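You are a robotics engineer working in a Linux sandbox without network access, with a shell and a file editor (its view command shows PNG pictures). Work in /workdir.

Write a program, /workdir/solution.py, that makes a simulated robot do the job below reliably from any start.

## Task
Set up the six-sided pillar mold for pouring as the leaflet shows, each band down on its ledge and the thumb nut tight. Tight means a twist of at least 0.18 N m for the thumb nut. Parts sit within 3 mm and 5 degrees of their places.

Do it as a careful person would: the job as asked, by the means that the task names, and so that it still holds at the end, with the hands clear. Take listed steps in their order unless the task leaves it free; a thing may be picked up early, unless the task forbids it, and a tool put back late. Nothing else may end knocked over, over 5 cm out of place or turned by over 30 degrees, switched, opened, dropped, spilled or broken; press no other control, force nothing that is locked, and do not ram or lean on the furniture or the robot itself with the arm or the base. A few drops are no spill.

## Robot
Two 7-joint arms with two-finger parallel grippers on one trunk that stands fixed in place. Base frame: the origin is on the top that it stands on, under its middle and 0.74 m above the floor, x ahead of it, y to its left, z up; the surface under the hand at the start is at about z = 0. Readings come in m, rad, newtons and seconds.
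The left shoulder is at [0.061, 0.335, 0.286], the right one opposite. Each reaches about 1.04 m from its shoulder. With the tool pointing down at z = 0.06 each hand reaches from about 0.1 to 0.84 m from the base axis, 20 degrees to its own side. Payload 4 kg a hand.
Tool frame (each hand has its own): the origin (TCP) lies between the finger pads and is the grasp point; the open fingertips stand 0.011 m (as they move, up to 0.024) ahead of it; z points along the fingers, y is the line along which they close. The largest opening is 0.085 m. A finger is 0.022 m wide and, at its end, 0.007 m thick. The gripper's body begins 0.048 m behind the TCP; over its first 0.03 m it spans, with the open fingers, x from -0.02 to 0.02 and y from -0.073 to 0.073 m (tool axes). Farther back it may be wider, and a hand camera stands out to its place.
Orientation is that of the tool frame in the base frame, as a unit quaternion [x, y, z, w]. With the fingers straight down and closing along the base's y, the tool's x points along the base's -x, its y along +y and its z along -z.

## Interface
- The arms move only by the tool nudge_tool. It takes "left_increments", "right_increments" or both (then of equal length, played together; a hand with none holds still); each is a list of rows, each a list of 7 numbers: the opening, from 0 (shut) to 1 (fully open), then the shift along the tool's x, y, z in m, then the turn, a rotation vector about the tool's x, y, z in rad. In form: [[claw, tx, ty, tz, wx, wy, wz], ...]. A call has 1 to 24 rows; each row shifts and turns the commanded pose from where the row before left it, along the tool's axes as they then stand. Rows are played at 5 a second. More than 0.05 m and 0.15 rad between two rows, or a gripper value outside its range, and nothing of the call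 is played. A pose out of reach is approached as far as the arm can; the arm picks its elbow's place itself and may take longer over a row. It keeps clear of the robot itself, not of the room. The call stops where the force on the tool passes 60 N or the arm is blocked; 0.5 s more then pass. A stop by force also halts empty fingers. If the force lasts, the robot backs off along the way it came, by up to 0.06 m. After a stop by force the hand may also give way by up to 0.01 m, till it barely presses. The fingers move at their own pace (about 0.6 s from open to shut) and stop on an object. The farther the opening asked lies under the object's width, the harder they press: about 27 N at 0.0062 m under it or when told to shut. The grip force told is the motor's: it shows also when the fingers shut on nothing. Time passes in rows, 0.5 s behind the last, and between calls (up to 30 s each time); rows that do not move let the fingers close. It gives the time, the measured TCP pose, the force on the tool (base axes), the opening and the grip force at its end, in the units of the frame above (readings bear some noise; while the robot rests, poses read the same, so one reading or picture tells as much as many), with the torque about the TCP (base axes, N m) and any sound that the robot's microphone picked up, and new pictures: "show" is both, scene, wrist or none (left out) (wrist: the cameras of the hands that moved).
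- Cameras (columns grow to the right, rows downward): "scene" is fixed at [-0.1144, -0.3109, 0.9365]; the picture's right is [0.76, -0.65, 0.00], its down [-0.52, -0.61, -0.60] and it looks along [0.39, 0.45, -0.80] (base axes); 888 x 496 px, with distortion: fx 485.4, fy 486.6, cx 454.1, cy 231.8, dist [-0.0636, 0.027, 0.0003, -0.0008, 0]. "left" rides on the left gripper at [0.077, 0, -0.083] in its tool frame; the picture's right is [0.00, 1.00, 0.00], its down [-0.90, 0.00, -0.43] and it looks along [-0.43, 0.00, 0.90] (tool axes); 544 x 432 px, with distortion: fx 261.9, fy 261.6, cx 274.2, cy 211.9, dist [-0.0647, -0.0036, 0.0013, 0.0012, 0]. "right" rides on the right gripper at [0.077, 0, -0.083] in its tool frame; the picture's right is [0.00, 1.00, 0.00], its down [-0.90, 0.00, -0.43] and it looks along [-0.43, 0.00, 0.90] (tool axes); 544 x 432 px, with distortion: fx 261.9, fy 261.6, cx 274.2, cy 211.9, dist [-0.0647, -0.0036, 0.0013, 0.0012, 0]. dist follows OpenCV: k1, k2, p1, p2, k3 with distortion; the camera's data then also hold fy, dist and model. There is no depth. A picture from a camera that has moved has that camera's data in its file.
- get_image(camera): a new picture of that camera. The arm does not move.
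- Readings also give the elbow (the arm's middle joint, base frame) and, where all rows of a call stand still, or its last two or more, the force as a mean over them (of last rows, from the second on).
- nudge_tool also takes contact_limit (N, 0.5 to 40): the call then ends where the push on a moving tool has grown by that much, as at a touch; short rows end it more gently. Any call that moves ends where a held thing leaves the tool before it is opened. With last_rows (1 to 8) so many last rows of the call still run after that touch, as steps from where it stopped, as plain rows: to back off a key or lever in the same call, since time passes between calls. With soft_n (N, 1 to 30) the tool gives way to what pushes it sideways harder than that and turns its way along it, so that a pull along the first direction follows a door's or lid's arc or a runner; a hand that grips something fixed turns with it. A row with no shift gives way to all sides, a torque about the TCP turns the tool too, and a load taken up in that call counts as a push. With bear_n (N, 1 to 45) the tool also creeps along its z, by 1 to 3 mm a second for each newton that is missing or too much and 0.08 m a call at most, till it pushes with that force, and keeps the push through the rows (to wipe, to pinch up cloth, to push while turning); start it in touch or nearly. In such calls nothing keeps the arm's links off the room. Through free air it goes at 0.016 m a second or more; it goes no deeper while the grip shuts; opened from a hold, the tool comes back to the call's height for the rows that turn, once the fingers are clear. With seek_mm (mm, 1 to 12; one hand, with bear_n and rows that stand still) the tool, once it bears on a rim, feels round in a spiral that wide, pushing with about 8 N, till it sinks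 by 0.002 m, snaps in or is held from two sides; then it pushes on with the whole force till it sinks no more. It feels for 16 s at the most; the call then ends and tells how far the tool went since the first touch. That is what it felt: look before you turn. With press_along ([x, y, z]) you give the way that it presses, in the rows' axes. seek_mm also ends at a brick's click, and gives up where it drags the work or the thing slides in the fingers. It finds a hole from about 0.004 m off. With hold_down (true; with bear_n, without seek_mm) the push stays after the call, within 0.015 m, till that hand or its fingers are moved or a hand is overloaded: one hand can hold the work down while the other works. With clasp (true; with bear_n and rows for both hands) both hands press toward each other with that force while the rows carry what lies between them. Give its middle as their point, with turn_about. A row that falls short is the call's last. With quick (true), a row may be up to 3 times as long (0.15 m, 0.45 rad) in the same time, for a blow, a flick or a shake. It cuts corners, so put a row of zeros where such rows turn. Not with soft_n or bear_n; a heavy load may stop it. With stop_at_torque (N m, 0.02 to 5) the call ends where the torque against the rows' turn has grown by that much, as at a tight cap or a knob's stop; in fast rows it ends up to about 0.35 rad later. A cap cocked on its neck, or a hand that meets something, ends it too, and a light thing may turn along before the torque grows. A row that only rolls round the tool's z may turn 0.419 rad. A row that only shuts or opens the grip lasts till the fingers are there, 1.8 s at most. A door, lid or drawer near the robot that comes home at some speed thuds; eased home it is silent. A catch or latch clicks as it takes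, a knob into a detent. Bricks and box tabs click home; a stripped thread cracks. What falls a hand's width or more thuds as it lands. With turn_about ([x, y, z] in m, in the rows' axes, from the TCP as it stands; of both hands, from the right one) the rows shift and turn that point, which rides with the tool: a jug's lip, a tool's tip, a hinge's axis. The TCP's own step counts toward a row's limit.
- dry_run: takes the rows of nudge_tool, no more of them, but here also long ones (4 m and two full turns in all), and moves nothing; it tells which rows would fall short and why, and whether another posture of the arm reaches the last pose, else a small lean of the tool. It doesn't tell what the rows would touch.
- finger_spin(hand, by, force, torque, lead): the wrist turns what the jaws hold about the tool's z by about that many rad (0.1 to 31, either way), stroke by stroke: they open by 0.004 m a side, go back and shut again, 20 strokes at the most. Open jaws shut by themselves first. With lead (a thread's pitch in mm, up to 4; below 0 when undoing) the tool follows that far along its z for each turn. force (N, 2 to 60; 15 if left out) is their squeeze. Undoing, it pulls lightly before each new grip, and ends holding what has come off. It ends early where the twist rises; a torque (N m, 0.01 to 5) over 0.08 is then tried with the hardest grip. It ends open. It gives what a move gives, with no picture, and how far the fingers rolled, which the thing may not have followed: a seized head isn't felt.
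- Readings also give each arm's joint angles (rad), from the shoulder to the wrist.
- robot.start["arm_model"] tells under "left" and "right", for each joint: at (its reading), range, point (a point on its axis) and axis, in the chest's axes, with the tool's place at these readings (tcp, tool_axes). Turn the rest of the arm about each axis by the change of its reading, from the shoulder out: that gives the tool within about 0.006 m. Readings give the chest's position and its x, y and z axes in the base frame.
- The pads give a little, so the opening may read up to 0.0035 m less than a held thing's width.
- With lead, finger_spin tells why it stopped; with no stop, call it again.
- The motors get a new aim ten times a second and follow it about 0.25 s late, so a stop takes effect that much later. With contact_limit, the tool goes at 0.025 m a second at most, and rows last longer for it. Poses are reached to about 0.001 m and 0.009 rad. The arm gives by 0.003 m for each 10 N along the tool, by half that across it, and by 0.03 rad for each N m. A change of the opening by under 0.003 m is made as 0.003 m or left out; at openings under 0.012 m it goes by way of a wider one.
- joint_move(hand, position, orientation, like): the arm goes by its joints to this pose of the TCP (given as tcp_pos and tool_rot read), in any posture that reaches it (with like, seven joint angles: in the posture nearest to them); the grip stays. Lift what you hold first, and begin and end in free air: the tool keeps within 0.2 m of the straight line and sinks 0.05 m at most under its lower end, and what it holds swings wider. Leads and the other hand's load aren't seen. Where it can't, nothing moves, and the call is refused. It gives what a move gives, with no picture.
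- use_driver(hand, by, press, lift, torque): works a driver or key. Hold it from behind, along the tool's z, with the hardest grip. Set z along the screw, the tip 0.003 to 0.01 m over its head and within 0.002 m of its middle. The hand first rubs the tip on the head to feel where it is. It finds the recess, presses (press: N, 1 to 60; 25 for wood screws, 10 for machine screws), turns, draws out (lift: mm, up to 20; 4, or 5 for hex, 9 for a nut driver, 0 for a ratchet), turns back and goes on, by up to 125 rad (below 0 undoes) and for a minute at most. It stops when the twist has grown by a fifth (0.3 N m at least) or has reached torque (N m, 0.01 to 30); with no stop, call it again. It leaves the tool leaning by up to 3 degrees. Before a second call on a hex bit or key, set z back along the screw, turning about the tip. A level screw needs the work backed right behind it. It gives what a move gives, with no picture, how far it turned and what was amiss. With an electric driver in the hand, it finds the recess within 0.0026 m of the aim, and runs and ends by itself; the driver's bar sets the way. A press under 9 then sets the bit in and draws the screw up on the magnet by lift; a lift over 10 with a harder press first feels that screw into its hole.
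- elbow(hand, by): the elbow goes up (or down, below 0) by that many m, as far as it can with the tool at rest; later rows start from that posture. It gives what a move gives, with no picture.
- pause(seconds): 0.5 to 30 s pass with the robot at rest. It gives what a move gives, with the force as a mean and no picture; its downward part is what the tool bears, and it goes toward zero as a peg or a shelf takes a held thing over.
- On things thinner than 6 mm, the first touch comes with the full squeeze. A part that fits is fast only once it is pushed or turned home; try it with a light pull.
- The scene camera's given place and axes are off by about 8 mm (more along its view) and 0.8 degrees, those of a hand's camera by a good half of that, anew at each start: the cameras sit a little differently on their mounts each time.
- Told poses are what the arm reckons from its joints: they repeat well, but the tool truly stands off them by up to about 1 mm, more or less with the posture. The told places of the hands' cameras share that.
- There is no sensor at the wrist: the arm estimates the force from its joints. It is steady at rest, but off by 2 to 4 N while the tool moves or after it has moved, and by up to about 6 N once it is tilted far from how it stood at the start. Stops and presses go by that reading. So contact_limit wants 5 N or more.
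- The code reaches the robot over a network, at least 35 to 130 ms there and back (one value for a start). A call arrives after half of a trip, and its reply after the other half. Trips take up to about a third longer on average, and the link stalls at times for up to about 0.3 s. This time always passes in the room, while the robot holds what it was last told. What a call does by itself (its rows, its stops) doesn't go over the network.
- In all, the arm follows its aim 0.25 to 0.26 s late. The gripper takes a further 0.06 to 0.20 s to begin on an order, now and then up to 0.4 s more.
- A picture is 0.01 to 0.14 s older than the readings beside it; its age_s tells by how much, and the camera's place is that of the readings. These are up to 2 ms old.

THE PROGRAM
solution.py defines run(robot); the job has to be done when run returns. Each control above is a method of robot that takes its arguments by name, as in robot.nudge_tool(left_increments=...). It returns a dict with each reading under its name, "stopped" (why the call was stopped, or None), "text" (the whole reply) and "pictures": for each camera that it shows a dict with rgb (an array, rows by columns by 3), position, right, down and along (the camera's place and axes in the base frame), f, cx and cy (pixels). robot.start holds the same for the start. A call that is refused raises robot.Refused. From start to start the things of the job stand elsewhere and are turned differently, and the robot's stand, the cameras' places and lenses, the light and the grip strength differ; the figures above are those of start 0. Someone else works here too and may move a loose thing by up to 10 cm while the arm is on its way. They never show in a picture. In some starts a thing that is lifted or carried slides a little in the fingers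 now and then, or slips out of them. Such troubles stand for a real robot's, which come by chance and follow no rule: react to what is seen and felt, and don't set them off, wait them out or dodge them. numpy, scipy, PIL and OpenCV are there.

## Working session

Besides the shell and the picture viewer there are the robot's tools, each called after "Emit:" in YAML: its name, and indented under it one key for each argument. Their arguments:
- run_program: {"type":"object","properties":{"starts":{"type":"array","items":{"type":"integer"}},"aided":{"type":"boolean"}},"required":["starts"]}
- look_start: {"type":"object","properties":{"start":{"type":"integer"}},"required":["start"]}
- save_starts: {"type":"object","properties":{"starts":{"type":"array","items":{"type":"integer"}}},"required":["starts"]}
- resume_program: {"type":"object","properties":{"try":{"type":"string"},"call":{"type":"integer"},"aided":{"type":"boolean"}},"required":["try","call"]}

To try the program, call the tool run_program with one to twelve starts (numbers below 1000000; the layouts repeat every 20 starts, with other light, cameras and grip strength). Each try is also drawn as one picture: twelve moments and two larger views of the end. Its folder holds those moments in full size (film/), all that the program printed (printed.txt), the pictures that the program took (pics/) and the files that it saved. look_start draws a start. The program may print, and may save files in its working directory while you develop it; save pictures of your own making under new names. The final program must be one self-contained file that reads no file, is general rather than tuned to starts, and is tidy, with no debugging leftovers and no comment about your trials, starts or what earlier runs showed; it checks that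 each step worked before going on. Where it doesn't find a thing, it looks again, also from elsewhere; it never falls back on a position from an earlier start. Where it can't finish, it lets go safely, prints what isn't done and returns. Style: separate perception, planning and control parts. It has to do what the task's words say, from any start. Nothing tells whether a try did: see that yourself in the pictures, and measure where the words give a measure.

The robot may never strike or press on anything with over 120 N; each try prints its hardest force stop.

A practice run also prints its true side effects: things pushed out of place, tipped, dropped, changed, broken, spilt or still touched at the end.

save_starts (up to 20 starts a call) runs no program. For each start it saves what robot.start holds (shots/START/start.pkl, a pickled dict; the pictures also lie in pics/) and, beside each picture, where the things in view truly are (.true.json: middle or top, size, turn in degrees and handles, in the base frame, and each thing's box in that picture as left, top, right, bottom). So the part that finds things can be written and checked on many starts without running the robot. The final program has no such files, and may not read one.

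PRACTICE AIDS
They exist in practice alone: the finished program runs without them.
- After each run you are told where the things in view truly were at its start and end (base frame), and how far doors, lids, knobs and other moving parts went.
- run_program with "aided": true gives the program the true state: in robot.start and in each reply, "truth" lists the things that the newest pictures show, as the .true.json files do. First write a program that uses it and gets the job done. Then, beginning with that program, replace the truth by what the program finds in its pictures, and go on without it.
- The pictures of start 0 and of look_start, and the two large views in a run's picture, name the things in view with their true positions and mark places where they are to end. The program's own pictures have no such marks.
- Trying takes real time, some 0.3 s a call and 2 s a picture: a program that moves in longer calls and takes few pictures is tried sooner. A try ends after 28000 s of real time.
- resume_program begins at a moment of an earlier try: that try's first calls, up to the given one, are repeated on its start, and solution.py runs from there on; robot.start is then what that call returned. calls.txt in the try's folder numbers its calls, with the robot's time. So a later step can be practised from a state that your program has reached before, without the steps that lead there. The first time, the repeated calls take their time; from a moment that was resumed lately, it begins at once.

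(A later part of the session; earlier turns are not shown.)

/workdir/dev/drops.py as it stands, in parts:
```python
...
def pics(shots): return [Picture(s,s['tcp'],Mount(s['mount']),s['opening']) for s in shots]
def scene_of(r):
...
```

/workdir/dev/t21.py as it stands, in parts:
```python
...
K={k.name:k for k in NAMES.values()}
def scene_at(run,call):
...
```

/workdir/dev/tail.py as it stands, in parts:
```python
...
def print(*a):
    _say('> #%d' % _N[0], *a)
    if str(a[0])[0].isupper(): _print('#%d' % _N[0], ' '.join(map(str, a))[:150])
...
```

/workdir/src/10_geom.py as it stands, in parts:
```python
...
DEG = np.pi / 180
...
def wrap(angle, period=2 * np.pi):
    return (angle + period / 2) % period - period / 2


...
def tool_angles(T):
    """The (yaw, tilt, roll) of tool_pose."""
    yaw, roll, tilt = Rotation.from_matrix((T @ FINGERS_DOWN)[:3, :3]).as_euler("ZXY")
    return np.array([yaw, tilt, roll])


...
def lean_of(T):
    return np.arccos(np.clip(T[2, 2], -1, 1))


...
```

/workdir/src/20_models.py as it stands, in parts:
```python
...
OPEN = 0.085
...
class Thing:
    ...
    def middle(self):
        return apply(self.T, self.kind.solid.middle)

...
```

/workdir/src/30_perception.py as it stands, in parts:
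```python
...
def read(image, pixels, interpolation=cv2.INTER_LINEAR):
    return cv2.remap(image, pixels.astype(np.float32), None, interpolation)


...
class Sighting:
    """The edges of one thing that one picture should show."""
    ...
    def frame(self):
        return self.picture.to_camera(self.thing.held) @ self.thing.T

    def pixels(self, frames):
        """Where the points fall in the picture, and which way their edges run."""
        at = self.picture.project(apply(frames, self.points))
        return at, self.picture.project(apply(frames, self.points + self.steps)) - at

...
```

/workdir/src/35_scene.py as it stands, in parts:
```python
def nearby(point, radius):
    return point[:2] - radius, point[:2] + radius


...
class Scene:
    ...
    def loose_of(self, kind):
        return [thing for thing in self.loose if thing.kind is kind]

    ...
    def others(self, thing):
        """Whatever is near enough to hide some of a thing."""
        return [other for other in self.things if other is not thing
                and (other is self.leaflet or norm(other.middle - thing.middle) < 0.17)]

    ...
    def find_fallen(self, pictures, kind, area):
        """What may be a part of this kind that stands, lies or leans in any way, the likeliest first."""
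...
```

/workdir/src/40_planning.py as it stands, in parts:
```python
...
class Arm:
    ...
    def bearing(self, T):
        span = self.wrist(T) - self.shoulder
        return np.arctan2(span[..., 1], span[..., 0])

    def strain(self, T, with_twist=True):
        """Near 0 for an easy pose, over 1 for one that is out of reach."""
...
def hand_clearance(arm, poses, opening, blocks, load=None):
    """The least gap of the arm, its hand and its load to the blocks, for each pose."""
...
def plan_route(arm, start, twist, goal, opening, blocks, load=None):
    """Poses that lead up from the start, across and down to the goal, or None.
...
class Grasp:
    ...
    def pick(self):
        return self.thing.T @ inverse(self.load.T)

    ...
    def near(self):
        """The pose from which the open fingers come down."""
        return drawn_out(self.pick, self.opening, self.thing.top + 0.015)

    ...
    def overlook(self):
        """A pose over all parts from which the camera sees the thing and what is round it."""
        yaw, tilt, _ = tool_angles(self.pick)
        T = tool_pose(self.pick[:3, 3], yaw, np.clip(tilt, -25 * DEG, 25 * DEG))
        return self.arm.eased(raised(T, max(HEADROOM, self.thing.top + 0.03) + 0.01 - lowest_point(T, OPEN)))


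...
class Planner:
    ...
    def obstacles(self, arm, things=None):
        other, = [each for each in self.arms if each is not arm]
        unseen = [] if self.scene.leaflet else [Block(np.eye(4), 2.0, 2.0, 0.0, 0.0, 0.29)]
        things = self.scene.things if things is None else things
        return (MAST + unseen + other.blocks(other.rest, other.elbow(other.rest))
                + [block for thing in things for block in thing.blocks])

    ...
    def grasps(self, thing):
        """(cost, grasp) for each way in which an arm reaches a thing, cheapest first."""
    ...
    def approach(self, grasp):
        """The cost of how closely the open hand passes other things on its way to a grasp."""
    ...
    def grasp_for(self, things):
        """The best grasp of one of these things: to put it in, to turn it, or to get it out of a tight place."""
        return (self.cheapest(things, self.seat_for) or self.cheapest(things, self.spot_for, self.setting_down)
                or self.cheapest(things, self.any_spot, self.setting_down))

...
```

```bash
cd /workdir; cat dev/t21.py; cat dev/drops.py; sed -n '/#931/,/#951/p' runs/036_start224/log.txt | cut -c1-200; sed -n '/#144/,/#235/p' runs/036_start224/log.txt | cut -c1-200; cat runs/036_start224/printed.txt | tail -20
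```

```text
# replays the planner on the scene of a shot: RUN call kind
exec(open('/workdir/dev/load.py').read())
K={k.name:k for k in NAMES.values()}
def scene_at(run,call):
    S=pickle.load(open(glob.glob(f'/workdir/runs/{run}*/shots.pkl')[0],'rb')); s=min(S,key=lambda s:abs(s['call']-call))
    sc=Scene(); sc.calibrated=True; load=None
    for n,T,h in s['scene']:
        if h: load=(K[n],T)
        elif n=='leaflet': sc.leaflet=Thing(LEAFLET,T)
        elif n=='foot': sc.foot=Thing(FOOT,T)
        elif norm((T[:3,3]-sc.foot.T[:3,3])[:2])<0.005 and T[2,2]>0.999: sc.built.append(Thing(K[n],inverse(sc.foot.T)@T))
        else: sc.loose.append(Thing(K[n],T))
    n=int(run.split('start')[1]); st=pickle.load(open(f'/workdir/shots/{n%20}/start.pkl','rb'))
    return sc,Planner([Arm(st,x) for x in('left','right')],sc),s,load
if __name__=='__main__' and len(sys.argv)>3:
    sc,pl,s,_=scene_at(sys.argv[1],int(sys.argv[2])); k=K[sys.argv[3]]
    print([(t.kind.name,t.middle.round(3)) for t in sc.loose])
    t0=time.time(); g=pl.grasp_for(sc.loose_of(k)) or pl.grasp_to_free(sc.loose_of(k))
    print(g and (g.arm.side,g.thing.kind.name,g.thing.kind.holds.index(g.load.hold),tool_angles(g.pick)/DEG,g.pick[:3,3]),time.time()-t0)
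    if g: print(pl.spot_for(g.arm,g.load), pl.any_spot(g.arm,g.load))
exec(open('/workdir/dev/load.py').read())
K={k.name:k for k in NAMES.values()}
def records():
    for f in sorted(glob.glob('/workdir/runs/03[34]_start*/drops.pkl')+glob.glob('/workdir/dev/x_start*/drops.pkl')):
        yield f.split('start')[1][:3], pickle.load(open(f,'rb'))
def pics(shots): return [Picture(s,s['tcp'],Mount(s['mount']),s['opening']) for s in shots]
def scene_of(r):
    sc=Scene(); sc.calibrated=True
    for n,T in r['scene']:
        if n=='leaflet': sc.leaflet=Thing(LEAFLET,T)
        elif n=='foot': sc.foot=Thing(FOOT,T)
        elif n in K:
            if norm((T[:3,3]-sc.foot.T[:3,3])[:2])<0.01: sc.built.append(Thing(K[n],inverse(sc.foot.T)@T))
            else: sc.loose.append(Thing(K[n],T))
    return sc
   #931 set down [ 0.5   -0.12   0.014] 90 [ 52. -51.   8.]
   #931 grasp ('right', 'thumb nut', 4, array([52., 36.,  7.]), array([ 0.51 , -0.111,  0.03 ]))
   #934 track thumb nut True [ 495.  -127.9] -0.3 agr 0.51
> #940 Setback: the right hand has no free way.
   #940 grasp ('right', 'thumb nut', 4, array([52., 36.,  8.]), array([ 0.511, -0.111,  0.03 ]))
   #942 track thumb nut True [ 495.7 -128.6] 3.7 agr 0.53
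> #942 Setback: the right hand has no free way.
   #942 grasp ('right', 'thumb nut', 4, array([56., 36.,  7.]), array([ 0.51 , -0.111,  0.03 ]))
   #944 track thumb nut True [ 495.5 -128.4] 1.5 agr 0.52
> #944 Setback: the right hand has no free way.
   #944 grasp ('right', 'thumb nut', 4, array([54., 36.,  7.]), array([ 0.511, -0.111,  0.03 ]))
   #946 track thumb nut True [ 495.9 -128.8] 3.9 agr 0.52
> #946 Setback: the right hand has no free way.
   #946 grasp ('right', 'thumb nut', 4, array([56., 36.,  7.]), array([ 0.511, -0.111,  0.03 ]))
   #948 track thumb nut True [ 495.9 -128.8] 4.1 agr 0.50
> #948 Setback: the right hand has no free way.
   #948 grasp ('right', 'thumb nut', 4, array([57., 36.,  7.]), array([ 0.51 , -0.111,  0.03 ]))
   #950 track thumb nut True [ 495.8 -128.7] 2.7 agr 0.52
> #950 Setback: the right hand has no free way.
> #950 Giving up: the thumb nut could not be built in.
> #951 Not done: thumb nut
   #144 set down [ 0.44  -0.15   0.022] 98 [-89. -58.   1.]
   #144 grasp ('right', 'seal', 3, array([-90.,  36.,   0.]), array([ 0.44 , -0.161,  0.033]))
   #149 track seal True [ 440.1 -139.1] -178.4 agr 0.62
   #151 track seal True [ 440.1 -137.6] -178.8 agr 0.76
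   #151 track seal True [ 440.1 -137.7] -178.8 agr 0.74
   #156 feel left [ 0.3  0.6 -0.2] F [ 1.6 -0.9  1.8]
> #162 Setback: the seal is not between the fingers as it should be.
   #171 found seal 4 [(149, np.float64(0.64)), (133, np.float64(0.65))] [(array([ 0.441, -0.15 ,  0.022]), 98)]
   #177 found seal 3 [(175, np.float64(0.65)), (154, np.float64(0.65))] [(array([ 0.441, -0.151,  0.022]), 98)]
   #177 grasp ('right', 'seal', 3, array([-89.,  36.,  -0.]), array([ 0.441, -0.161,  0.033]))
   #179 track seal True [ 440.  -138.9] -178.2 agr 0.61
   #181 track seal True [ 439.9 -137.4] -178.1 agr 0.76
   #181 track seal True [ 439.9 -137.4] -178.1 agr 0.73
   #186 feel left [-0.3  0.7 -0.8] F [ 0.2 -0.7  0.4]
> #192 Setback: the seal is not between the fingers as it should be.
   #201 found seal 4 [(146, np.float64(0.63)), (138, np.float64(0.62))] [(array([ 0.441, -0.151,  0.022]), 98)]
   #207 found seal 3 [(177, np.float64(0.66)), (154, np.float64(0.65))] [(array([ 0.441, -0.151,  0.022]), 98)]
   #207 grasp ('right', 'seal', 2, array([ 97., -58.,  30.]), array([ 0.449, -0.164,  0.033]))
   #210 track seal True [ 440.4 -139.9] -177.0 agr 0.54
   #212 track seal True [ 440.9 -140.2] -177.4 agr 0.64
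   #212 track seal True [ 440.8 -140.2] -177.4 agr 0.63
   #217 feel left [0.  0.8 0.3] F [ 3.6 -0.3  1. ]
   #223 load seal True agr 0.71 open 0.0412 drift [0. 0. 0.] [0. 0. 0.]
   #226 load seal True agr 0.70 open 0.0412 drift [-0.7  0.1  0.7] [-0.1 -0.7  0.1]
   #232 feel left [-0.4  0.3  4. ] F [ 2.1 -0.8  0.7]
   #234 set down [ 0.44  -0.15   0.012] 0 [-30.  39.  -0.]
   #234 grasp ('right', 'seal', 0, array([30.,  0.,  0.]), array([ 0.44 , -0.15 ,  0.029]))
   #236 track seal True [ 440.9 -150.3] 90.5 agr 0.76
   #236 track wide band False [638.1 -81.2] 55.4 agr 0.00
   #236 track narrow band False [ 680.5 -206.4] 28.6 agr 0.00
   #236 track mold half False [264.6 -82.7] 69.2 agr 0.00
   #238 track seal True [ 440.8 -150.7] 90.4 agr 0.75
   #238 track seal True [ 440.9 -150.7] 90.5 agr 0.80
   #243 feel left [-0.5  0.1 -0.8] F [-0.1 -1.3  1.1]
   #250 load seal True agr 0.66 open 0.0384 drift [0. 0. 0.] [0. 0. 0.]
   #252 load seal True agr 0.67 open 0.0384 drift [-1.2  0.4  6.7] [-0.  -1.6  0.4]
   #252 track foot True [373.7  19.7] 23.5 agr 0.65
   #256 feel left [-0.2 -0.4 -0.1] F [-1.4 -0.6  0.9]
   #257 load seal True agr 0.66 open 0.0384 drift [-1.1  0.3  6.6] [ 0.  -1.7  0.5]
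   #257 track foot True [373.9  19.4] 23.7 agr 0.64
   #262 feel left [ 0.2 -0.3  3.3] F [-1.9 -0.3  5.3]
   #268 track foot True [372.9  20. ] 23.6 agr 0.53
> #274 seal push: 44.1 mm left [-0.5 -0.7  0. ]
> #275 seal push: 2.6 mm left [-1.2 -0.2 10.1]
   #280 track foot True [371.9  19. ] 23.4 agr 0.61
> #287 seal push: 7.7 mm left [-5.1 -3.7 19.9]
> #288 seal bear: 6.7 mm left [-5.8 -3.5 23.6]
> #289 seal bear: -1.4 mm left [-8.2 -4.9 33.2]
   #295 track foot True [372.9  19.6] 23.4 agr 0.68
> #295 seal: [-0.2 -0.1  0.7] mm, [ 0.2 -0.8  0.6] degrees
   #295 grasp ('left', 'mold half', 0, array([-111.,    0.,    0.]), array([ 0.244, -0.075,  0.118]))
   #299 track mold half True [264.9 -80.9] 69.3 agr 0.71
   #301 track mold half True [265.  -81.1] 69.3 agr 0.75
   #301 track mold half True [265. -81.] 69.3 agr 0.76
   #306 feel left [-0.7  0.1  0. ] F [-0.7 -1.1  0. ]
   #313 load mold half True agr 0.75 open 0.0028 drift [0. 0. 0.] [0. 0. 0.]
   #315 SOUND heard: thud
> #316 Test drop mold half 11 12 [0.353 0.022 0.211]
> #316 Setback: test drop.
> #317 Setback: the mold half is not in the hand.
   #326 found mold half 4 [(85, np.float64(0.32)), (5, np.float64(0.32))] [(array([0.366, 0.014, 0.081]), 13), (array([ 0.144, -0.193,  0.072]), 138)]
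   #332 found mold half 3 [(97, np.float64(0.36)), (31, np.float64(0.25))] [(array([0.366, 0.014, 0.082]), 12)]
   #332 grasp ('right', 'mold half', 1, array([-34.,   8.,   2.]), array([ 0.379, -0.016,  0.139]))
   #335 track mold half True [371.1  20.9] 86.2 agr 0.55
   #337 track mold half True [371.2  20.5] 86.1 agr 0.57
   #337 track mold half True [371.2  20.7] 86.1 agr 0.59
   #342 feel left [-0.1  0.9  0.6] F [ 0.1 -1.5  0.8]
   #346 load mold half True agr 0.49 open 0.0028 drift [0. 0. 0.] [0. 0. 0.]
   #349 load mold half True agr 0.38 open 0.0028 drift [5.8 0.2 5. ] [-0.2  4.7  0.6]
   #354 feel left [0.4 0.1 3.3] F [-1.4 -2.3  1.4]
   #356 set down [ 0.303 -0.157  0.055] 0 [121.   0.  -0.]
   #356 grasp ('left', 'mold half', 0, array([-125.,    0.,   -0.]), array([ 0.168, -0.169,  0.118]))
   #360 track mold half True [ 150.4 -152.9] -124.8 agr 0.72
   #362 track mold half True [ 150.4 -153.1] -124.8 agr 0.75
   #362 track mold half True [ 150.4 -153.1] -124.8 agr 0.76
   #367 feel left [ 0.3  0.4 -0.5] F [-2.1 -1.6 -0.3]
   #374 load mold half True agr 0.71 open 0.0028 drift [0. 0. 0.] [0. 0. 0.]
   #375 SOUND heard: thud, thud
   #375 nudge_tool stopped: stopped in row 8 (left hand): the held thing left the tool; the commanded pose is now the measured one [-0.8  2.2 -0.3]
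> #375 Setback: the left hand was stopped: stopped in row 8 (left hand): the held thing left the tool; the commanded pose is now the measured one.
> #376 Setback: the mold half is not in the hand.
   #387 found mold half 4 [(418, np.float64(0.78)), (366, np.float64(0.78))] [(array([ 0.19 , -0.295,  0.013]), 93)]
   #394 found mold half 3 [(459, np.float64(0.76)), (402, np.float64(0.77))] [(array([ 0.19 , -0.294,  0.013]), 93), (array([ 0.136, -0.299,  0.013]), 93)]
   #394 grasp ('left', 'mold half', 0, array([-120.,    0.,    0.]), array([ 0.309, -0.161,  0.118]))
   #397 track mold half True [ 289. -148.] -119.4 agr 0.71
   #399 track mold half True [ 289.  -147.9] -119.4 agr 0.75
   #399 track mold half True [ 289.  -147.9] -119.4 agr 0.76
   #404 feel left [0.5 0.6 0. ] F [-1.1 -0.5  0.4]
   #407 nudge_tool stopped: stopped in row 2 (left hand): the held thing left the tool; the commanded pose is now the measured one [-1.8  0.4 -0.7]
> #408 Setback: the mold half is not in the hand.
   #418 found mold half 4 [(405, np.float64(0.69)), (356, np.float64(0.7))] [(array([ 0.357, -0.188,  0.013]), 93), (array([ 0.077, -0.356,  0.055]), 0)]
   #424 found mold half 3 [(374, np.float64(0.65)), (327, np.float64(0.66))] [(array([ 0.357, -0.188,  0.013]), 93)]
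   #424 grasp ('right', 'mold half', 4, array([-30.,  36.,  -0.]), array([ 0.369, -0.195,  0.033]))
   #428 track mold half True [ 310.2 -161.4] -120.2 agr 0.50
   #430 track mold half True [ 309.8 -161.3] -120.2 agr 0.56
   #430 track mold half True [ 309.9 -161.3] -120.2 agr 0.55
   #435 feel left [0.4 0.2 0.4] F [-0.1 -0.7  0.5]
   #442 load mold half True agr 0.60 open 0.0601 drift [0. 0. 0.] [0. 0. 0.]
   #446 load mold half True agr 0.49 open 0.0601 drift [-0.2  0.1  0.2] [ 0.2 -0.1 -0.1]
   #449 feel left [-0.  -0.7  3.6] F [ 0.1 -2.7  3.6]
   #451 set down [ 0.507 -0.107  0.055] 0 [ 60. -56.   0.]
   #451 grasp ('right', 'mold half', 0, array([-30.,   0.,   0.]), array([ 0.511, -0.101,  0.118]))
   #453 track mold half True [ 499.2 -119.8] -30.1 agr 0.56
   #453 track narrow band False [ 680.5 -206.4] 28.6 agr 0.00
   #455 track mold half True [ 498.9 -119.5] -30.1 agr 0.60
   #455 track mold half True [ 499.  -119.6] -30.1 agr 0.60
   #460 feel left [-0.  -0.2  0.4] F [-0.2  1.2  0.7]
   #463 load mold half True agr 0.68 open 0.0028 drift [0. 0. 0.] [0. 0. 0.]
   #466 load mold half True agr 0.58 open 0.0028 drift [-0.5 -0.   2.7] [ 0.3 -0.4 -0.5]
   #466 track foot True [373.1  19.9] 23.5 agr 0.68
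   #469 feel left [-0.4  0.3 -0.1] F [-1.6  0.1  0.6]
   #470 load mold half True agr 0.55 open 0.0028 drift [-0.1  0.   2.6] [ 0.2 -0.2 -0.2]
   #470 track foot True [373.7  20.3] 23.3 agr 0.66
   #475 feel left [-0.7  0.2 -0.3] F [-0.6  0.  -0.1]
   #476 feel left [ 0.5 -0.1  0.4] F [-0.6 -0.3 -1. ]
   #477 feel left [ 0.4 -0.6  2.7] F [-1.8 -1.   6.1]
   #483 track foot True [373.7  19.2] 23.2 agr 0.57
> #483 mold half: [0.3 0.  1. ] mm, [ 0.1 -0.1 -0.3] degrees
   #483 grasp ('right', 'mold half', 3, array([-86.,  46.,  -0.]), array([ 0.193, -0.344,  0.031]))
   #485 track mold half True [ 185.5 -239.6] -175.7 agr 0.59
   #488 track mold half True [ 185.6 -239.5] -175.7 agr 0.60
   #488 track mold half True [ 185.6 -239.6] -175.8 agr 0.62
   #493 feel left [-0.6  0.8 -0.7] F [ 1.7 -1.7  2.5]
   #500 load mold half True agr 0.54 open 0.0552 drift [0. 0. 0.] [0. 0. 0.]
   #503 load mold half True agr 0.46 open 0.0552 drift [-0.6 -0.1  1.1] [-2.6  0.7  2.7]
   #506 feel left [ 0.1 -0.   4.1] F [-0.6 -1.5  4. ]
   #508 set down [ 0.447 -0.137  0.055] 0 [ 64. -46.   0.]
   #508 grasp ('right', 'mold half', 0, array([-30.,   0.,   0.]), array([ 0.451, -0.131,  0.118]))
   #511 track mold half True [ 439.  -149.5] -30.5 agr 0.58
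   #511 track narrow band False [ 680.5 -206.4] 28.6 agr 0.00
   #513 track mold half True [ 438.8 -149.7] -30.5 agr 0.62
   #513 track mold half True [ 438.9 -149.6] -30.7 agr 0.62
   #518 feel left [-0.7 -0.3 -0.8] F [-0.7 -1.  -0.5]
   #525 load mold half True agr 0.70 open 0.0028 drift [0. 0. 0.] [0. 0. 0.]
   #527 load mold half True agr 0.63 open 0.0028 drift [ 0.4  0.1 -1. ] [ 0.  -0.1  0.1]
   #527 track foot True [373.7  19.1] 23.3 agr 0.66
   #532 feel left [-0.  -0.5 -0.7] F [-0.6 -1.6 -1.3]
   #533 load mold half True agr 0.59 open 0.0028 drift [ 0.5 -0.1 -1.9] [ 0.1 -0.3  0.3]
   #533 track foot True [373.4  19.1] 23.4 agr 0.60
   #538 feel left [ 0.6  0.2 -0.2] F [-2.1  0.   0.5]
   #539 feel left [ 0.5 -0.3 -0.3] F [-0.5  0.8  0.9]
   #540 feel left [-0.   0.5  3.6] F [-1.5 -1.9  6.9]
   #546 track foot True [373.7  19. ] 23.3 agr 0.56
> #546 mold half: [-0.3  0.3  1.2] mm, [ 0.1  0.  -0.4] degrees
   #546 grasp ('right', 'wide band', 0, array([-5., -0.,  0.]), array([ 0.638, -0.081,  0.023]))
   #548 track wide band True [636.3 -81.2] 55.7 agr 0.82
   #550 track wide band True [635.9 -81.3] 55.5 agr 0.84
   #550 track wide band True [635.9 -81.3] 55.6 agr 0.85
   #555 feel left [-0.8 -0.7 -0.7] F [-1.1  0.6  0.9]
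   #562 load wide band True agr 0.80 open 0.0592 drift [0. 0. 0.] [0. 0. 0.]
   #564 load wide band True agr 0.77 open 0.0592 drift [-0.2  0.   0.2] [ 0.  -0.1 -0. ]
   #564 track foot True [373.9  19.5] 23.4 agr 0.54
   #566 feel left [ 0.   0.3 -0.6] F [ 0.7 -0.8  1.1]
   #567 load wide band True agr 0.76 open 0.0592 drift [ 0. -0. -0.] [0.1 0.2 0. ]
   #567 track foot True [373.7  19.4] 23.6 agr 0.63
   #572 feel left [ 0.1 -0.6 -0.2] F [0.1 0.7 0.3]
   #578 track foot True [373.7  19.2] 23.3 agr 0.64
> #578 wide band: [ 0.1 -0.2  1. ] mm, [-0.8 -0.2  0.4] degrees
   #578 grasp ('right', 'narrow band', 0, array([-31.,   0.,  -0.]), array([ 0.681, -0.206,  0.024]))
   #581 track narrow band True [ 678.2 -205.4] 28.4 agr 0.82
   #583 track narrow band True [ 677.9 -205.3] 28.4 agr 0.84
   #583 track narrow band True [ 677.9 -205.3] 28.5 agr 0.85
   #588 feel left [-0.5  0.5  0.5] F [ 0.4 -0.3  1.7]
   #595 load narrow band True agr 0.81 open 0.0552 drift [0. 0. 0.] [0. 0. 0.]
   #597 load narrow band True agr 0.75 open 0.0552 drift [ 0.1  0.  -0.2] [-0.   0.1 -0.2]
   #597 track foot True [373.8  19.7] 23.6 agr 0.58
   #600 feel left [ 0.3 -0.2 -0.2] F [-1.8 -1.8  0.9]
   #601 load narrow band True agr 0.76 open 0.0552 drift [ 0.1  0.  -0.2] [ 0.   0.2 -0.2]
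   #601 track foot True [373.7  19.7] 23.4 agr 0.57
   #606 feel left [0.2 0.3 2.9] F [ 0.7 -2.5  6. ]
   #612 track foot True [373.7  19.8] 23.2 agr 0.62
> #612 narrow band: [ 0.7 -0.6  1.7] mm, [-0.3 -0.4  0.1] degrees
   #612 grasp ('left', 'centering cap', 1, array([46.,  0.,  0.]), array([0.629, 0.085, 0.024]))
   #616 track centering cap True [628.5  84.1] 46.7 agr 0.65
   #618 track centering cap True [628.4  83.9] 46.7 agr 0.68
   #618 track centering cap True [628.4  83.9] 46.7 agr 0.70
   #623 feel left [ 0.2 -0.9  0.5] F [-0.2 -1.5  0.9]
   #630 load centering cap True agr 0.72 open 0.0561 drift [0. 0. 0.] [0. 0. 0.]
   #632 load centering cap True agr 0.64 open 0.0561 drift [-0.1  0.   3.6] [-0.1 -0.7  0.1]
   #632 track foot True [373.4  19.6] 23.6 agr 0.73
   #637 feel left [ 0.4  0.2 -0.6] F [-0.5  1.2  1.2]
   #638 load centering cap True agr 0.63 open 0.0561 drift [-0.1  0.   3.5] [-0.  -0.7  0.1]
   #638 track foot True [373.   19.8] 23.6 agr 0.72
   #643 feel left [-0.7 -0.2  3.3] F [-3.1  2.2  7.7]
   #649 track foot True [372.7  20.2] 23.3 agr 0.74
> #649 centering cap: [-0.  -0.   1.3] mm, [-0.5 -0.1  0.2] degrees
   #649 grasp ('left', 'thumb nut', 1, array([-28.,   0.,   0.]), array([0.724, 0.079, 0.03 ]))
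   #651 track thumb nut True [723.   78.9] 1.4 agr 0.76
   #653 track thumb nut True [721.7  79. ] 2.0 agr 0.72
   #653 track thumb nut True [722.4  79. ] 2.6 agr 0.81
   #658 feel left [-0.4  0.7  0. ] F [-1.3 -1.4  0.9]
   #663 load thumb nut True agr 0.62 open 0.0279 drift [0. 0. 0.] [0. 0. 0.]
   #665 SOUND heard: thud
> #666 Test drop thumb nut 12 18 [0.437 0.031 0.216]
> #666 Setback: test drop.
> #667 Setback: the thumb nut is not in the hand.
   #677 found thumb nut 4 [(72, np.float64(0.57)), (65, np.float64(0.55))] [(array([0.574, 0.113, 0.014]), 90)]
   #685 found thumb nut 3 [(80, np.float64(0.49)), (79, np.float64(0.49))] [(array([0.573, 0.116, 0.01 ]), 0)]
   #685 grasp ('left', 'thumb nut', 5, array([-98.,   0.,   0.]), array([0.573, 0.116, 0.03 ]))
   #688 track thumb nut True [573.8 113.8] 171.7 agr 0.50
   #690 track thumb nut True [573.7 115.8] 170.1 agr 0.52
   #690 track thumb nut True [573.7 115.8] 177.6 agr 0.52
   #695 feel left [ 0.3  0.1 -1.1] F [-0.2  0.2  1. ]
   #699 nudge_tool stopped: stopped in row 1 (left hand): the held thing left the tool; the commanded pose is now the measured one [-1.6 -0.5 -0.3]
> #699 Setback: the thumb nut is not in the hand.
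   #709 found thumb nut 4 [(72, np.float64(0.54)), (72, np.float64(0.53))] [(array([0.584, 0.132, 0.01 ]), 0)]
   #716 found thumb nut 3 [(111, np.float64(0.59)), (108, np.float64(0.58))] [(array([0.582, 0.133, 0.01 ]), 180)]
   #716 grasp ('right', 'thumb nut', 5, array([ 84., -46.,   0.]), array([0.581, 0.122, 0.027]))
   #720 track thumb nut True [582.6 133.4] 90.0 agr 0.46
   #723 track thumb nut True [582.1 132.5] -14.0 agr 0.54
   #723 track thumb nut True [582.2 132.6] -26.6 agr 0.57
   #728 feel left [-0.3 -0.5  0. ] F [ 1.4 -1.9  3.2]
   #735 load thumb nut True agr 0.50 open 0.0273 drift [0. 0. 0.] [0. 0. 0.]
   #737 load thumb nut True agr 0.50 open 0.0273 drift [-0.3  0.   0.2] [-0.   1.4 -0.2]
   #742 feel left [0.8 0.8 1.9] F [-0.4 -2.6  5.6]
   #744 set down [ 0.44 -0.15  0.01] 180 [ 59. -42.   1.]
   #744 grasp ('left', 'thumb nut', 2, array([-30., -46.,   0.]), array([ 0.43 , -0.144,  0.027]))
   #747 track thumb nut True [ 440.7 -147.6] 0.0 agr 0.60
   #749 track thumb nut True [ 440.2 -147.7] 153.4 agr 0.65
   #749 track thumb nut True [ 440.3 -147.7] 153.4 agr 0.70
   #754 feel left [ 0.4 -0.8  0.3] F [-1.1 -3.4  0.8]
   #760 load thumb nut True agr 0.60 open 0.0276 drift [0. 0. 0.] [0. 0. 0.]
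   #761 SOUND heard: thud
   #761 nudge_tool stopped: stopped in row 9 (left hand): the held thing left the tool; the commanded pose is now the measured one [-2.5 -4.3  0.3]
> #761 Setback: the left hand was stopped: stopped in row 9 (left hand): the held thing left the tool; the commanded pose is now the measured one.
> #762 Setback: the thumb nut is not in the hand.
   #773 found thumb nut 4 [(82, np.float64(0.6)), (82, np.float64(0.6))] [(array([ 0.3  , -0.099,  0.01 ]), 0)]
   #780 found thumb nut 3 [(102, np.float64(0.61)), (94, np.float64(0.63))] [(array([ 0.3  , -0.1  ,  0.014]), 90)]
   #780 grasp ('left', 'thumb nut', 5, array([-110.,    0.,   -8.]), array([ 0.303, -0.097,  0.03 ]))
   #782 track thumb nut True [ 297.3 -109.4] -8.3 agr 0.48
   #784 track thumb nut True [ 296.8 -108.4] -10.8 agr 0.59
   #784 track thumb nut True [ 297.4 -109.5] -7.2 agr 0.58
   #789 feel left [-0.3  0.2 -0.3] F [-1.7  0.4 -0.4]
   #793 load thumb nut True agr 0.41 open 0.0279 drift [0. 0. 0.] [0. 0. 0.]
   #795 load thumb nut True agr 0.48 open 0.0279 drift [ 0.4  0.  -0.7] [-0.   0.5 -1. ]
   #801 feel left [ 0.5 -0.1  4.9] F [-1.3  1.5  8.4]
   #803 set down [ 0.29  -0.15   0.014] 90 [-39.  -0.  -7.]
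   #803 grasp ('right', 'thumb nut', 5, array([142.,  36.,   7.]), array([ 0.281, -0.14 ,  0.03 ]))
   #808 track thumb nut True [ 295.5 -159.1] 53.4 agr 0.50
   #810 track thumb nut True [ 297.4 -159.7] 57.0 agr 0.69
   #810 track thumb nut True [ 296.5 -159.1] 55.4 agr 0.66
   #815 feel left [ 0.7 -0.5  0.4] F [-1.8  0.6  1.7]
   #822 load thumb nut True agr 0.68 open 0.0276 drift [0. 0. 0.] [0. 0. 0.]
   #826 load thumb nut True agr 0.73 open 0.0276 drift [-0.1  0.2  0.5] [-0.1  0.7 -0. ]
   #828 feel left [-0.  -0.1  1.1] F [-0.7 -0.3  5.8]
   #830 set down [ 0.5  -0.12  0.01] 0 [ -0. -58.   0.]
   #830 grasp ('right', 'thumb nut', 5, array([-0.,  0.,  0.]), array([ 0.5 , -0.12,  0.03]))
   #833 track thumb nut True [ 501.5 -120.3] -88.9 agr 0.74
   #841 track thumb nut True [ 500.  -120.4] -90.8 agr 0.73
   #841 track thumb nut True [ 501.2 -120.4] -92.4 agr 0.79
   #846 feel left [-0.3 -0.3  0.1] F [1.8 0.1 0.6]
   #853 load thumb nut True agr 0.73 open 0.0273 drift [0. 0. 0.] [0. 0. 0.]
   #854 SOUND heard: thud
   #854 nudge_tool stopped: stopped in row 10 (right hand): the held thing left the tool; the commanded pose is now the measured one [-0.6 -0.7  2.1]
> #854 Setback: the right hand was stopped: stopped in row 10 (right hand): the held thing left the tool; the commanded pose is now the measured one.
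> #855 Setback: the thumb nut is not in the hand.
   #864 found thumb nut 4 [(81, np.float64(0.57)), (81, np.float64(0.59))] [(array([ 0.49 , -0.128,  0.01 ]), 180)]
   #871 found thumb nut 3 [(148, np.float64(0.7)), (147, np.float64(0.7))] [(array([ 0.49 , -0.129,  0.01 ]), 180)]
   #871 grasp ('left', 'thumb nut', 5, array([-88., -46.,   0.]), array([ 0.489, -0.117,  0.027]))
   #875 track thumb nut True [ 489.9 -128.2] -90.0 agr 0.58
   #878 track thumb nut True [ 490.  -127.7] 172.9 agr 0.62
   #878 track thumb nut True [ 490.  -127.6] 169.4 agr 0.67
   #883 feel left [-0.  -0.2  0.6] F [-1.1 -2.3  1.1]
   #887 load thumb nut True agr 0.58 open 0.0276 drift [0. 0. 0.] [0. 0. 0.]
   #890 load thumb nut True agr 0.63 open 0.0276 drift [-0.9  0.1  0.5] [-0.2  2.  -0.7]
   #895 feel left [-0.2  0.4  1. ] F [-3.3 -1.7  1.8]
   #897 set down [ 0.29 -0.15  0.01] 180 [-61. -42.   2.]
   #897 grasp ('right', 'thumb nut', 4, array([-30.,  36.,   0.]), array([ 0.298, -0.155,  0.028]))
   #906 track thumb nut True [ 291.1 -150.7] 153.4 agr 0.57
   #908 track thumb nut True [ 289.6 -150.6] 90.0 agr 0.56
   #908 track thumb nut True [ 290.3 -150.8] -36.9 agr 0.58
   #913 feel left [-0.1  0.4  0.2] F [0.5 0.5 3. ]
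   #920 load thumb nut True agr 0.60 open 0.0276 drift [0. 0. 0.] [0. 0. 0.]
   #924 load thumb nut True agr 0.46 open 0.0276 drift [0.  0.1 0.1] [ 0.  -0.3 -0.2]
   #929 feel left [ 0.6 -0.4  1.9] F [ 0.3 -1.5  8.9]
   #931 set down [ 0.5   -0.12   0.014] 90 [ 52. -51.   8.]
   #931 grasp ('right', 'thumb nut', 4, array([52., 36.,  7.]), array([ 0.51 , -0.111,  0.03 ]))
   #934 track thumb nut True [ 495.  -127.9] -0.3 agr 0.51
> #940 Setback: the right hand has no free way.
   #940 grasp ('right', 'thumb nut', 4, array([52., 36.,  8.]), array([ 0.511, -0.111,  0.03 ]))
   #942 track thumb nut True [ 495.7 -128.6] 3.7 agr 0.53
> #942 Setback: the right hand has no free way.
   #942 grasp ('right', 'thumb nut', 4, array([56., 36.,  7.]), array([ 0.51 , -0.111,  0.03 ]))
   #944 track thumb nut True [ 495.5 -128.4] 1.5 agr 0.52
> #944 Setback: the right hand has no free way.
   #944 grasp ('right', 'thumb nut', 4, array([54., 36.,  7.]), array([ 0.511, -0.111,  0.03 ]))
   #946 track thumb nut True [ 495.9 -128.8] 3.9 agr 0.52
> #946 Setback: the right hand has no free way.
   #946 grasp ('right', 'thumb nut', 4, array([56., 36.,  7.]), array([ 0.511, -0.111,  0.03 ]))
   #948 track thumb nut True [ 495.9 -128.8] 4.1 agr 0.50
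> #948 Setback: the right hand has no free way.
   #948 grasp ('right', 'thumb nut', 4, array([57., 36.,  7.]), array([ 0.51 , -0.111,  0.03 ]))
   #950 track thumb nut True [ 495.8 -128.7] 2.7 agr 0.52
> #950 Setback: the right hand has no free way.
> #950 Giving up: the thumb nut could not be built in.
> #951 Not done: thumb nut
#317 Setback: the mold half is not in the hand.
#375 Setback: the left hand was stopped: stopped in row 8 (left hand): the held thing left the tool; the commanded pose is now the measured one.
#376 Setback: the mold half is not in the hand.
#408 Setback: the mold half is not in the hand.
#666 Test drop thumb nut 12 18 [0.437 0.031 0.216]
#666 Setback: test drop.
#667 Setback: the thumb nut is not in the hand.
#699 Setback: the thumb nut is not in the hand.
#761 Setback: the left hand was stopped: stopped in row 9 (left hand): the held thing left the tool; the commanded pose is now the measured one.
#762 Setback: the thumb nut is not in the hand.
#854 Setback: the right hand was stopped: stopped in row 10 (right hand): the held thing left the tool; the commanded pose is now the measured one.
#855 Setback: the thumb nut is not in the hand.
#940 Setback: the right hand has no free way.
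#942 Setback: the right hand has no free way.
#944 Setback: the right hand has no free way.
#946 Setback: the right hand has no free way.
#948 Setback: the right hand has no free way.
#950 Setback: the right hand has no free way.
#950 Giving up: the thumb nut could not be built in.
#951 Not done: thumb nut
```

```bash
cd /workdir; sed -n '155,165p;930,945p' runs/036_start224/calls.txt | cut -c1-300
```

```text
155 354.1 s nudge_tool
156 356.6 s nudge_tool
157 357.4 s nudge_tool
158 358.2 s nudge_tool
159 359.0 s nudge_tool
160 359.8 s nudge_tool
161 361.1 s nudge_tool
162 362.3 s nudge_tool
163 364.9 s nudge_tool
164 366.6 s nudge_tool
165 367.4 s nudge_tool
930 1841.5 s nudge_tool
931 1842.7 s nudge_tool
932 1849.1 s nudge_tool
933 1850.5 s elbow
934 1851.3 s nudge_tool
935 1854.6 s nudge_tool
936 1856.9 s joint_move
937 1859.1 s joint_move
938 1861.3 s joint_move
939 1866.9 s nudge_tool
940 1870.5 s nudge_tool
941 1876.6 s nudge_tool
942 1877.4 s nudge_tool
943 1880.7 s nudge_tool
944 1881.5 s nudge_tool
945 1884.8 s nudge_tool
```

```bash
cd /workdir; export OMP_NUM_THREADS=1; cat > dev/t26.py <<'E'
import sys; a=sys.argv; sys.argv=a[:1]
exec(open('/workdir/dev/t21.py').read())
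sc,pl,s,_=scene_at(a[1],int(a[2])); k=K[a[3]]
g=pl.grasp_for(sc.loose_of(k)); arm=g.arm
print(arm.side,tool_angles(g.pick)/DEG,g.pick[:3,3],g.near[:3,3],g.overlook[:3,3], tool_angles(g.overlook)/DEG)
print('strain',arm.strain(np.array([g.pick,g.near,g.overlook])),arm.strain(np.array([g.pick,g.near,g.overlook]),False))
tw=wrap(tool_angles(g.overlook)[0]-arm.bearing(g.overlook))
for t in (tw,tw+2*np.pi,tw-2*np.pi):
    r=plan_route(arm,g.overlook,t,g.near,g.opening,pl.obstacles(arm)); print(t,r and len(r))
    r=plan_route(arm,s['tcp'],t,g.near,OPEN,pl.obstacles(arm)); print(t,r and len(r))
print(hand_clearance(arm,[g.overlook,g.near],OPEN,pl.obstacles(arm)),hand_clearance(arm,[g.overlook,g.near],g.opening,pl.obstacles(arm)))
E
python dev/t26.py 036_start224 942 "thumb nut"; cat dev/t25.out | cut -c1-150 | head -40
```

```text
left [-123.789  -46.      -7.5  ] [ 0.511 -0.109  0.029] [ 0.516 -0.112  0.068] [ 0.511 -0.109  0.179] [-123.789  -25.       0.   ]
strain [0.87  0.854 0.732] [0.74  0.756 0.683]
-1.5912188575199258 8
-1.5912188575199258 38
4.6919664496596605 57
4.6919664496596605 86
-7.874404164699512 None
-7.874404164699512 39
[0.107 0.046] [0.115 0.03 ]
201.0 wick pin 106 BAD 13.2 100 ['105:44/0.24/0.83', '99:31/0.27/0.89', '87:0/0.20/0.94', '16:-11/0.08/0.99', '0:-16/-0.01/1.00', '25:-19/0.07/0.99'] 
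202.0 mold half 21 BAD 13.7 20 ['19:42/0.27/0.94', '168:27/0.26/0.96', '4:7/0.20/0.93', '179:0/0.18/0.97', '7:-1/0.01/0.99'] 7s
204.0 mold half 93 ok  0.4 93 ['92:1075/0.62/0.22', '88:601/0.51/0.28'] 7s
204.1 mold half 93 BAD 47.8 92 ['92:276/0.41/0.45', '89:-13/0.18/0.77'] 7s
204.4 narrow band 0 ok  0.1 0 ['0:1307/0.84/0.26', '81:6/0.05/0.90', '15:-11/0.01/0.99'] 3s
204.6 seal 0 ok  0.8 0 ['0:1125/0.81/0.12', '179:255/0.51/0.28', '9:50/0.24/0.90'] 3s
204.5 centering cap 180 ok  0.6 180 ['179:434/0.54/0.57', '0:207/0.45/0.60', '33:-29/0.02/0.97'] 4s
205.1 centering cap 0 ok  1.0 0 ['0:290/0.58/0.61', '166:137/0.34/0.63', '179:118/0.33/0.76'] 4s
205.0 mold half 93 ok  0.8 93 ['92:1139/0.59/0.20', '87:665/0.49/0.24'] 8s
205.2 narrow band 5 ok  1.1 5 ['4:796/0.71/0.31', '23:213/0.37/0.56', '89:-9/0.04/0.85'] 3s
205.4 seal 98 ok  0.6 98 ['98:255/0.57/0.39', '77:164/0.48/0.43', '78:159/0.47/0.43'] 3s
205.5 wide band 0 ok  0.5 0 ['0:1893/0.85/0.18', '11:528/0.64/0.49', '73:5/0.06/0.96'] 3s
205.3 mold half 93 ok  0.4 93 ['92:387/0.58/0.77', '88:253/0.49/0.78'] 8s
206.0 mold half 93 ok  0.3 93 ['92:694/0.54/0.28', '89:303/0.40/0.34'] 7s
206.1 mold half 93 ok  0.4 93 ['92:900/0.60/0.28', '88:531/0.51/0.34'] 8s
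206.2 wide band 0 ok  0.4 0 ['0:1600/0.80/0.20', '13:334/0.51/0.58', '89:-13/0.02/0.95'] 3s
206.3 thumb nut 0 ok  0.2 0 ['0:484/0.78/0.15', '176:234/0.51/0.15', '51:176/0.48/0.20'] 3s
207.0 wide band 180 ok  0.8 0 ['0:1912/0.83/0.16', '64:81/0.28/0.78', '89:-16/0.02/0.97'] 3s
207.2 narrow band 90 ok  1.5 90 ['90:654/0.72/0.29', '89:652/0.72/0.29', '40:11/0.09/0.79'] 3s
```

```bash
cd /workdir; export OMP_NUM_THREADS=1; cat > dev/t26.py <<'E'
import sys; a=sys.argv; sys.argv=a[:1]
exec(open('/workdir/dev/t21.py').read())
sc,pl,s,_=scene_at(a[1],int(a[2])); k=K[a[3]]
for c,g in pl.grasps(sc.loose_of(k)[0]):
  if g.arm.side==a[4] and np.abs(tool_angles(g.pick)[:2]/DEG-np.array(a[5:7],float)).max()<6:
    arm=g.arm
    print(c,pl.approach(g),arm.side,tool_angles(g.pick)/DEG,g.pick[:3,3],g.near[:3,3],g.overlook[:3,3], tool_angles(g.overlook)/DEG)
    print('strain',arm.strain(np.array([g.pick,g.near,g.overlook])),arm.strain(np.array([g.pick,g.near,g.overlook]),False))
    tw=wrap(tool_angles(g.overlook)[0]-arm.bearing(g.overlook))
    for t in (tw,tw+2*np.pi,tw-2*np.pi):
        r=plan_route(arm,s['tcp'],t,g.near,OPEN,pl.obstacles(arm)); print(t,r and len(r))
    print(hand_clearance(arm,[g.overlook,g.near],OPEN,pl.obstacles(arm)),hand_clearance(arm,[g.overlook,g.near],g.opening,pl.obstacles(arm)))
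    for t in sc.things: print(t.kind.name,t.middle,hand_clearance(arm,[g.near],OPEN,t.blocks))
E
python dev/t26.py 036_start224 942 "thumb nut" right 54 36
```

```text
4.973159515502337 0.14541363265070967 right [56.211 36.     7.5  ] [ 0.51  -0.111  0.03 ] [ 0.515 -0.113  0.069] [ 0.51  -0.111  0.179] [56.211 25.     0.   ]
strain [0.916 0.952 0.875] [0.916 0.952 0.875]
0.4192534112597497 None
6.7024387184393355 None
-5.863931895919837 None
[0.107 0.047] [0.115 0.03 ]
leaflet [0.464 0.244 0.132] [0.059]
foot [0.373 0.02  0.015] [0.059]
wick pin [0.373 0.02  0.078] [0.059]
seal [0.373 0.02  0.029] [0.059]
mold half [0.364 0.009 0.075] [0.059]
mold half [0.381 0.032 0.075] [0.059]
wide band [0.373 0.02  0.05 ] [0.059]
narrow band [0.372 0.021 0.104] [0.059]
centering cap [0.373 0.02  0.127] [0.059]
thumb nut [ 0.501 -0.12   0.014] [0.047]
5.476970735223003 0.19349871021043 right [56.211 36.     7.5  ] [ 0.51  -0.111  0.03 ] [ 0.515 -0.113  0.07 ] [ 0.51  -0.111  0.179] [56.211 25.     0.   ]
strain [0.916 0.953 0.875] [0.916 0.953 0.875]
0.4192534112597497 None
6.7024387184393355 None
-5.863931895919837 None
[0.107 0.048] [0.119 0.026]
leaflet [0.464 0.244 0.132] [0.06]
foot [0.373 0.02  0.015] [0.06]
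wick pin [0.373 0.02  0.078] [0.06]
seal [0.373 0.02  0.029] [0.06]
mold half [0.364 0.009 0.075] [0.06]
mold half [0.381 0.032 0.075] [0.06]
wide band [0.373 0.02  0.05 ] [0.06]
narrow band [0.372 0.021 0.104] [0.06]
centering cap [0.373 0.02  0.127] [0.06]
thumb nut [ 0.501 -0.12   0.014] [0.048]
6.607985912675911 0.53227565375568 right [ 56.211  36.    -22.5  ] [ 0.502 -0.105  0.033] [ 0.487 -0.095  0.075] [ 0.502 -0.105  0.179] [56.211 25.     0.   ]
strain [0.801 0.832 0.871] [0.801 0.832 0.871]
0.4041642260894647 10
6.687349533269051 57
-5.879021081090121 58
[0.1   0.037] [0.107 0.037]
leaflet [0.464 0.244 0.132] [0.053]
foot [0.373 0.02  0.015] [0.053]
wick pin [0.373 0.02  0.078] [0.053]
seal [0.373 0.02  0.029] [0.053]
mold half [0.364 0.009 0.075] [0.043]
mold half [0.381 0.032 0.075] [0.043]
wide band [0.373 0.02  0.05 ] [0.045]
narrow band [0.372 0.021 0.104] [0.038]
centering cap [0.373 0.02  0.127] [0.037]
thumb nut [ 0.501 -0.12   0.014] [0.053]
7.106489625835213 0.4534409709380093 right [ 56.211  36.    -22.5  ] [ 0.502 -0.105  0.033] [ 0.488 -0.095  0.075] [ 0.502 -0.105  0.179] [56.211 25.     0.   ]
strain [0.801 0.831 0.871] [0.801 0.831 0.871]
0.4041642260894647 10
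6.687349533269051 57
-5.879021081090121 58
[0.1   0.037] [0.111 0.033]
leaflet [0.464 0.244 0.132] [0.052]
foot [0.373 0.02  0.015] [0.052]
wick pin [0.373 0.02  0.078] [0.052]
seal [0.373 0.02  0.029] [0.052]
mold half [0.364 0.009 0.075] [0.044]
mold half [0.381 0.032 0.075] [0.044]
wide band [0.373 0.02  0.05 ] [0.045]
narrow band [0.372 0.021 0.104] [0.038]
centering cap [0.373 0.02  0.127] [0.037]
thumb nut [ 0.501 -0.12   0.014] [0.052]
```

```bash
cd /workdir; sleep 200; wc -l dev/t25.out; grep -v " ok " dev/t25.out | cut -c1-170; cat dev/ed.py
```

```text
98 dev/t25.out
201.0 wick pin 106 BAD 13.2 100 ['105:44/0.24/0.83', '99:31/0.27/0.89', '87:0/0.20/0.94', '16:-11/0.08/0.99', '0:-16/-0.01/1.00', '25:-19/0.07/0.99'] 4s
202.0 mold half 21 BAD 13.7 20 ['19:42/0.27/0.94', '168:27/0.26/0.96', '4:7/0.20/0.93', '179:0/0.18/0.97', '7:-1/0.01/0.99'] 7s
204.1 mold half 93 BAD 47.8 92 ['92:276/0.41/0.45', '89:-13/0.18/0.77'] 7s
213.2 mold half 87 BAD 36.4 93 ['92:367/0.45/0.46', '87:314/0.56/0.80'] 7s
def edit(path, *pairs):
    path='/workdir/'+path; s=open(path).read()
    for a,b in pairs:
        assert s.count(a)==1,(path,a,s.count(a))
        s=s.replace(a,b)
    open(path,'w').write(s)
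def between(path,a,b,new):
    path='/workdir/'+path; s=open(path).read()
    assert s.count(a)==1,(a,s.count(a))
    i=s.index(a); j=s.index(b,i+1) if b else len(s)
    open(path,'w').write(s[:i]+new+s[j:])
```

```bash
cd /workdir; export OMP_NUM_THREADS=1; cat > dev/t27.py <<'E'
exec(open('/workdir/dev/drops.py').read())
D=[d for d in pickle.load(open('/workdir/dev/close.pkl','rb')) if d['id'] in sys.argv[1:]]
rows=[]
for d in D:
    k=K[d['kind']]; c=np.array(d['truth']['centre']); sc=scene_of(d); ps=pics(d['shots'])
    F=sc.find_fallen(ps,k,nearby(c+0.004,0.09)); ims=[]
    print(d['id'],c,[(t.middle.round(3),lean_of(t.T)/DEG) for t in F])
    for p in ps[:3]:
        im=p.rgb.astype(np.uint8).copy()
        for t,col in zip(F,[(255,0,0),(0,0,255),(0,255,0)]):
            s=Sighting(p,t,sc.others(t))
            for x,y in s.pixels(s.frame())[0]: cv2.circle(im,(int(x),int(y)),1,col,-1)
        ims.append(im)
    while len(ims)<3: ims.append(ims[0]*0)
    rows.append(np.hstack(ims))
cv2.imwrite('/workdir/dev/o.png',np.vstack(rows)[...,::-1])
E
python dev/t27.py 204.1 213.2 202.0
```

```text
202.0 [0.362 0.014 0.075] [(array([0.36 , 0.028, 0.075]), np.float64(19.64938621112107))]
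204.1 [ 0.27  -0.098  0.02 ] [(array([ 0.223, -0.092,  0.014]), np.float64(92.49500289736831)), (array([ 0.278, -0.111,  0.007]), np.float64(90.00000141569473))]
213.2 [0.16  0.044 0.021] [(array([0.13 , 0.026, 0.013]), np.float64(92.86239973863648))]
```

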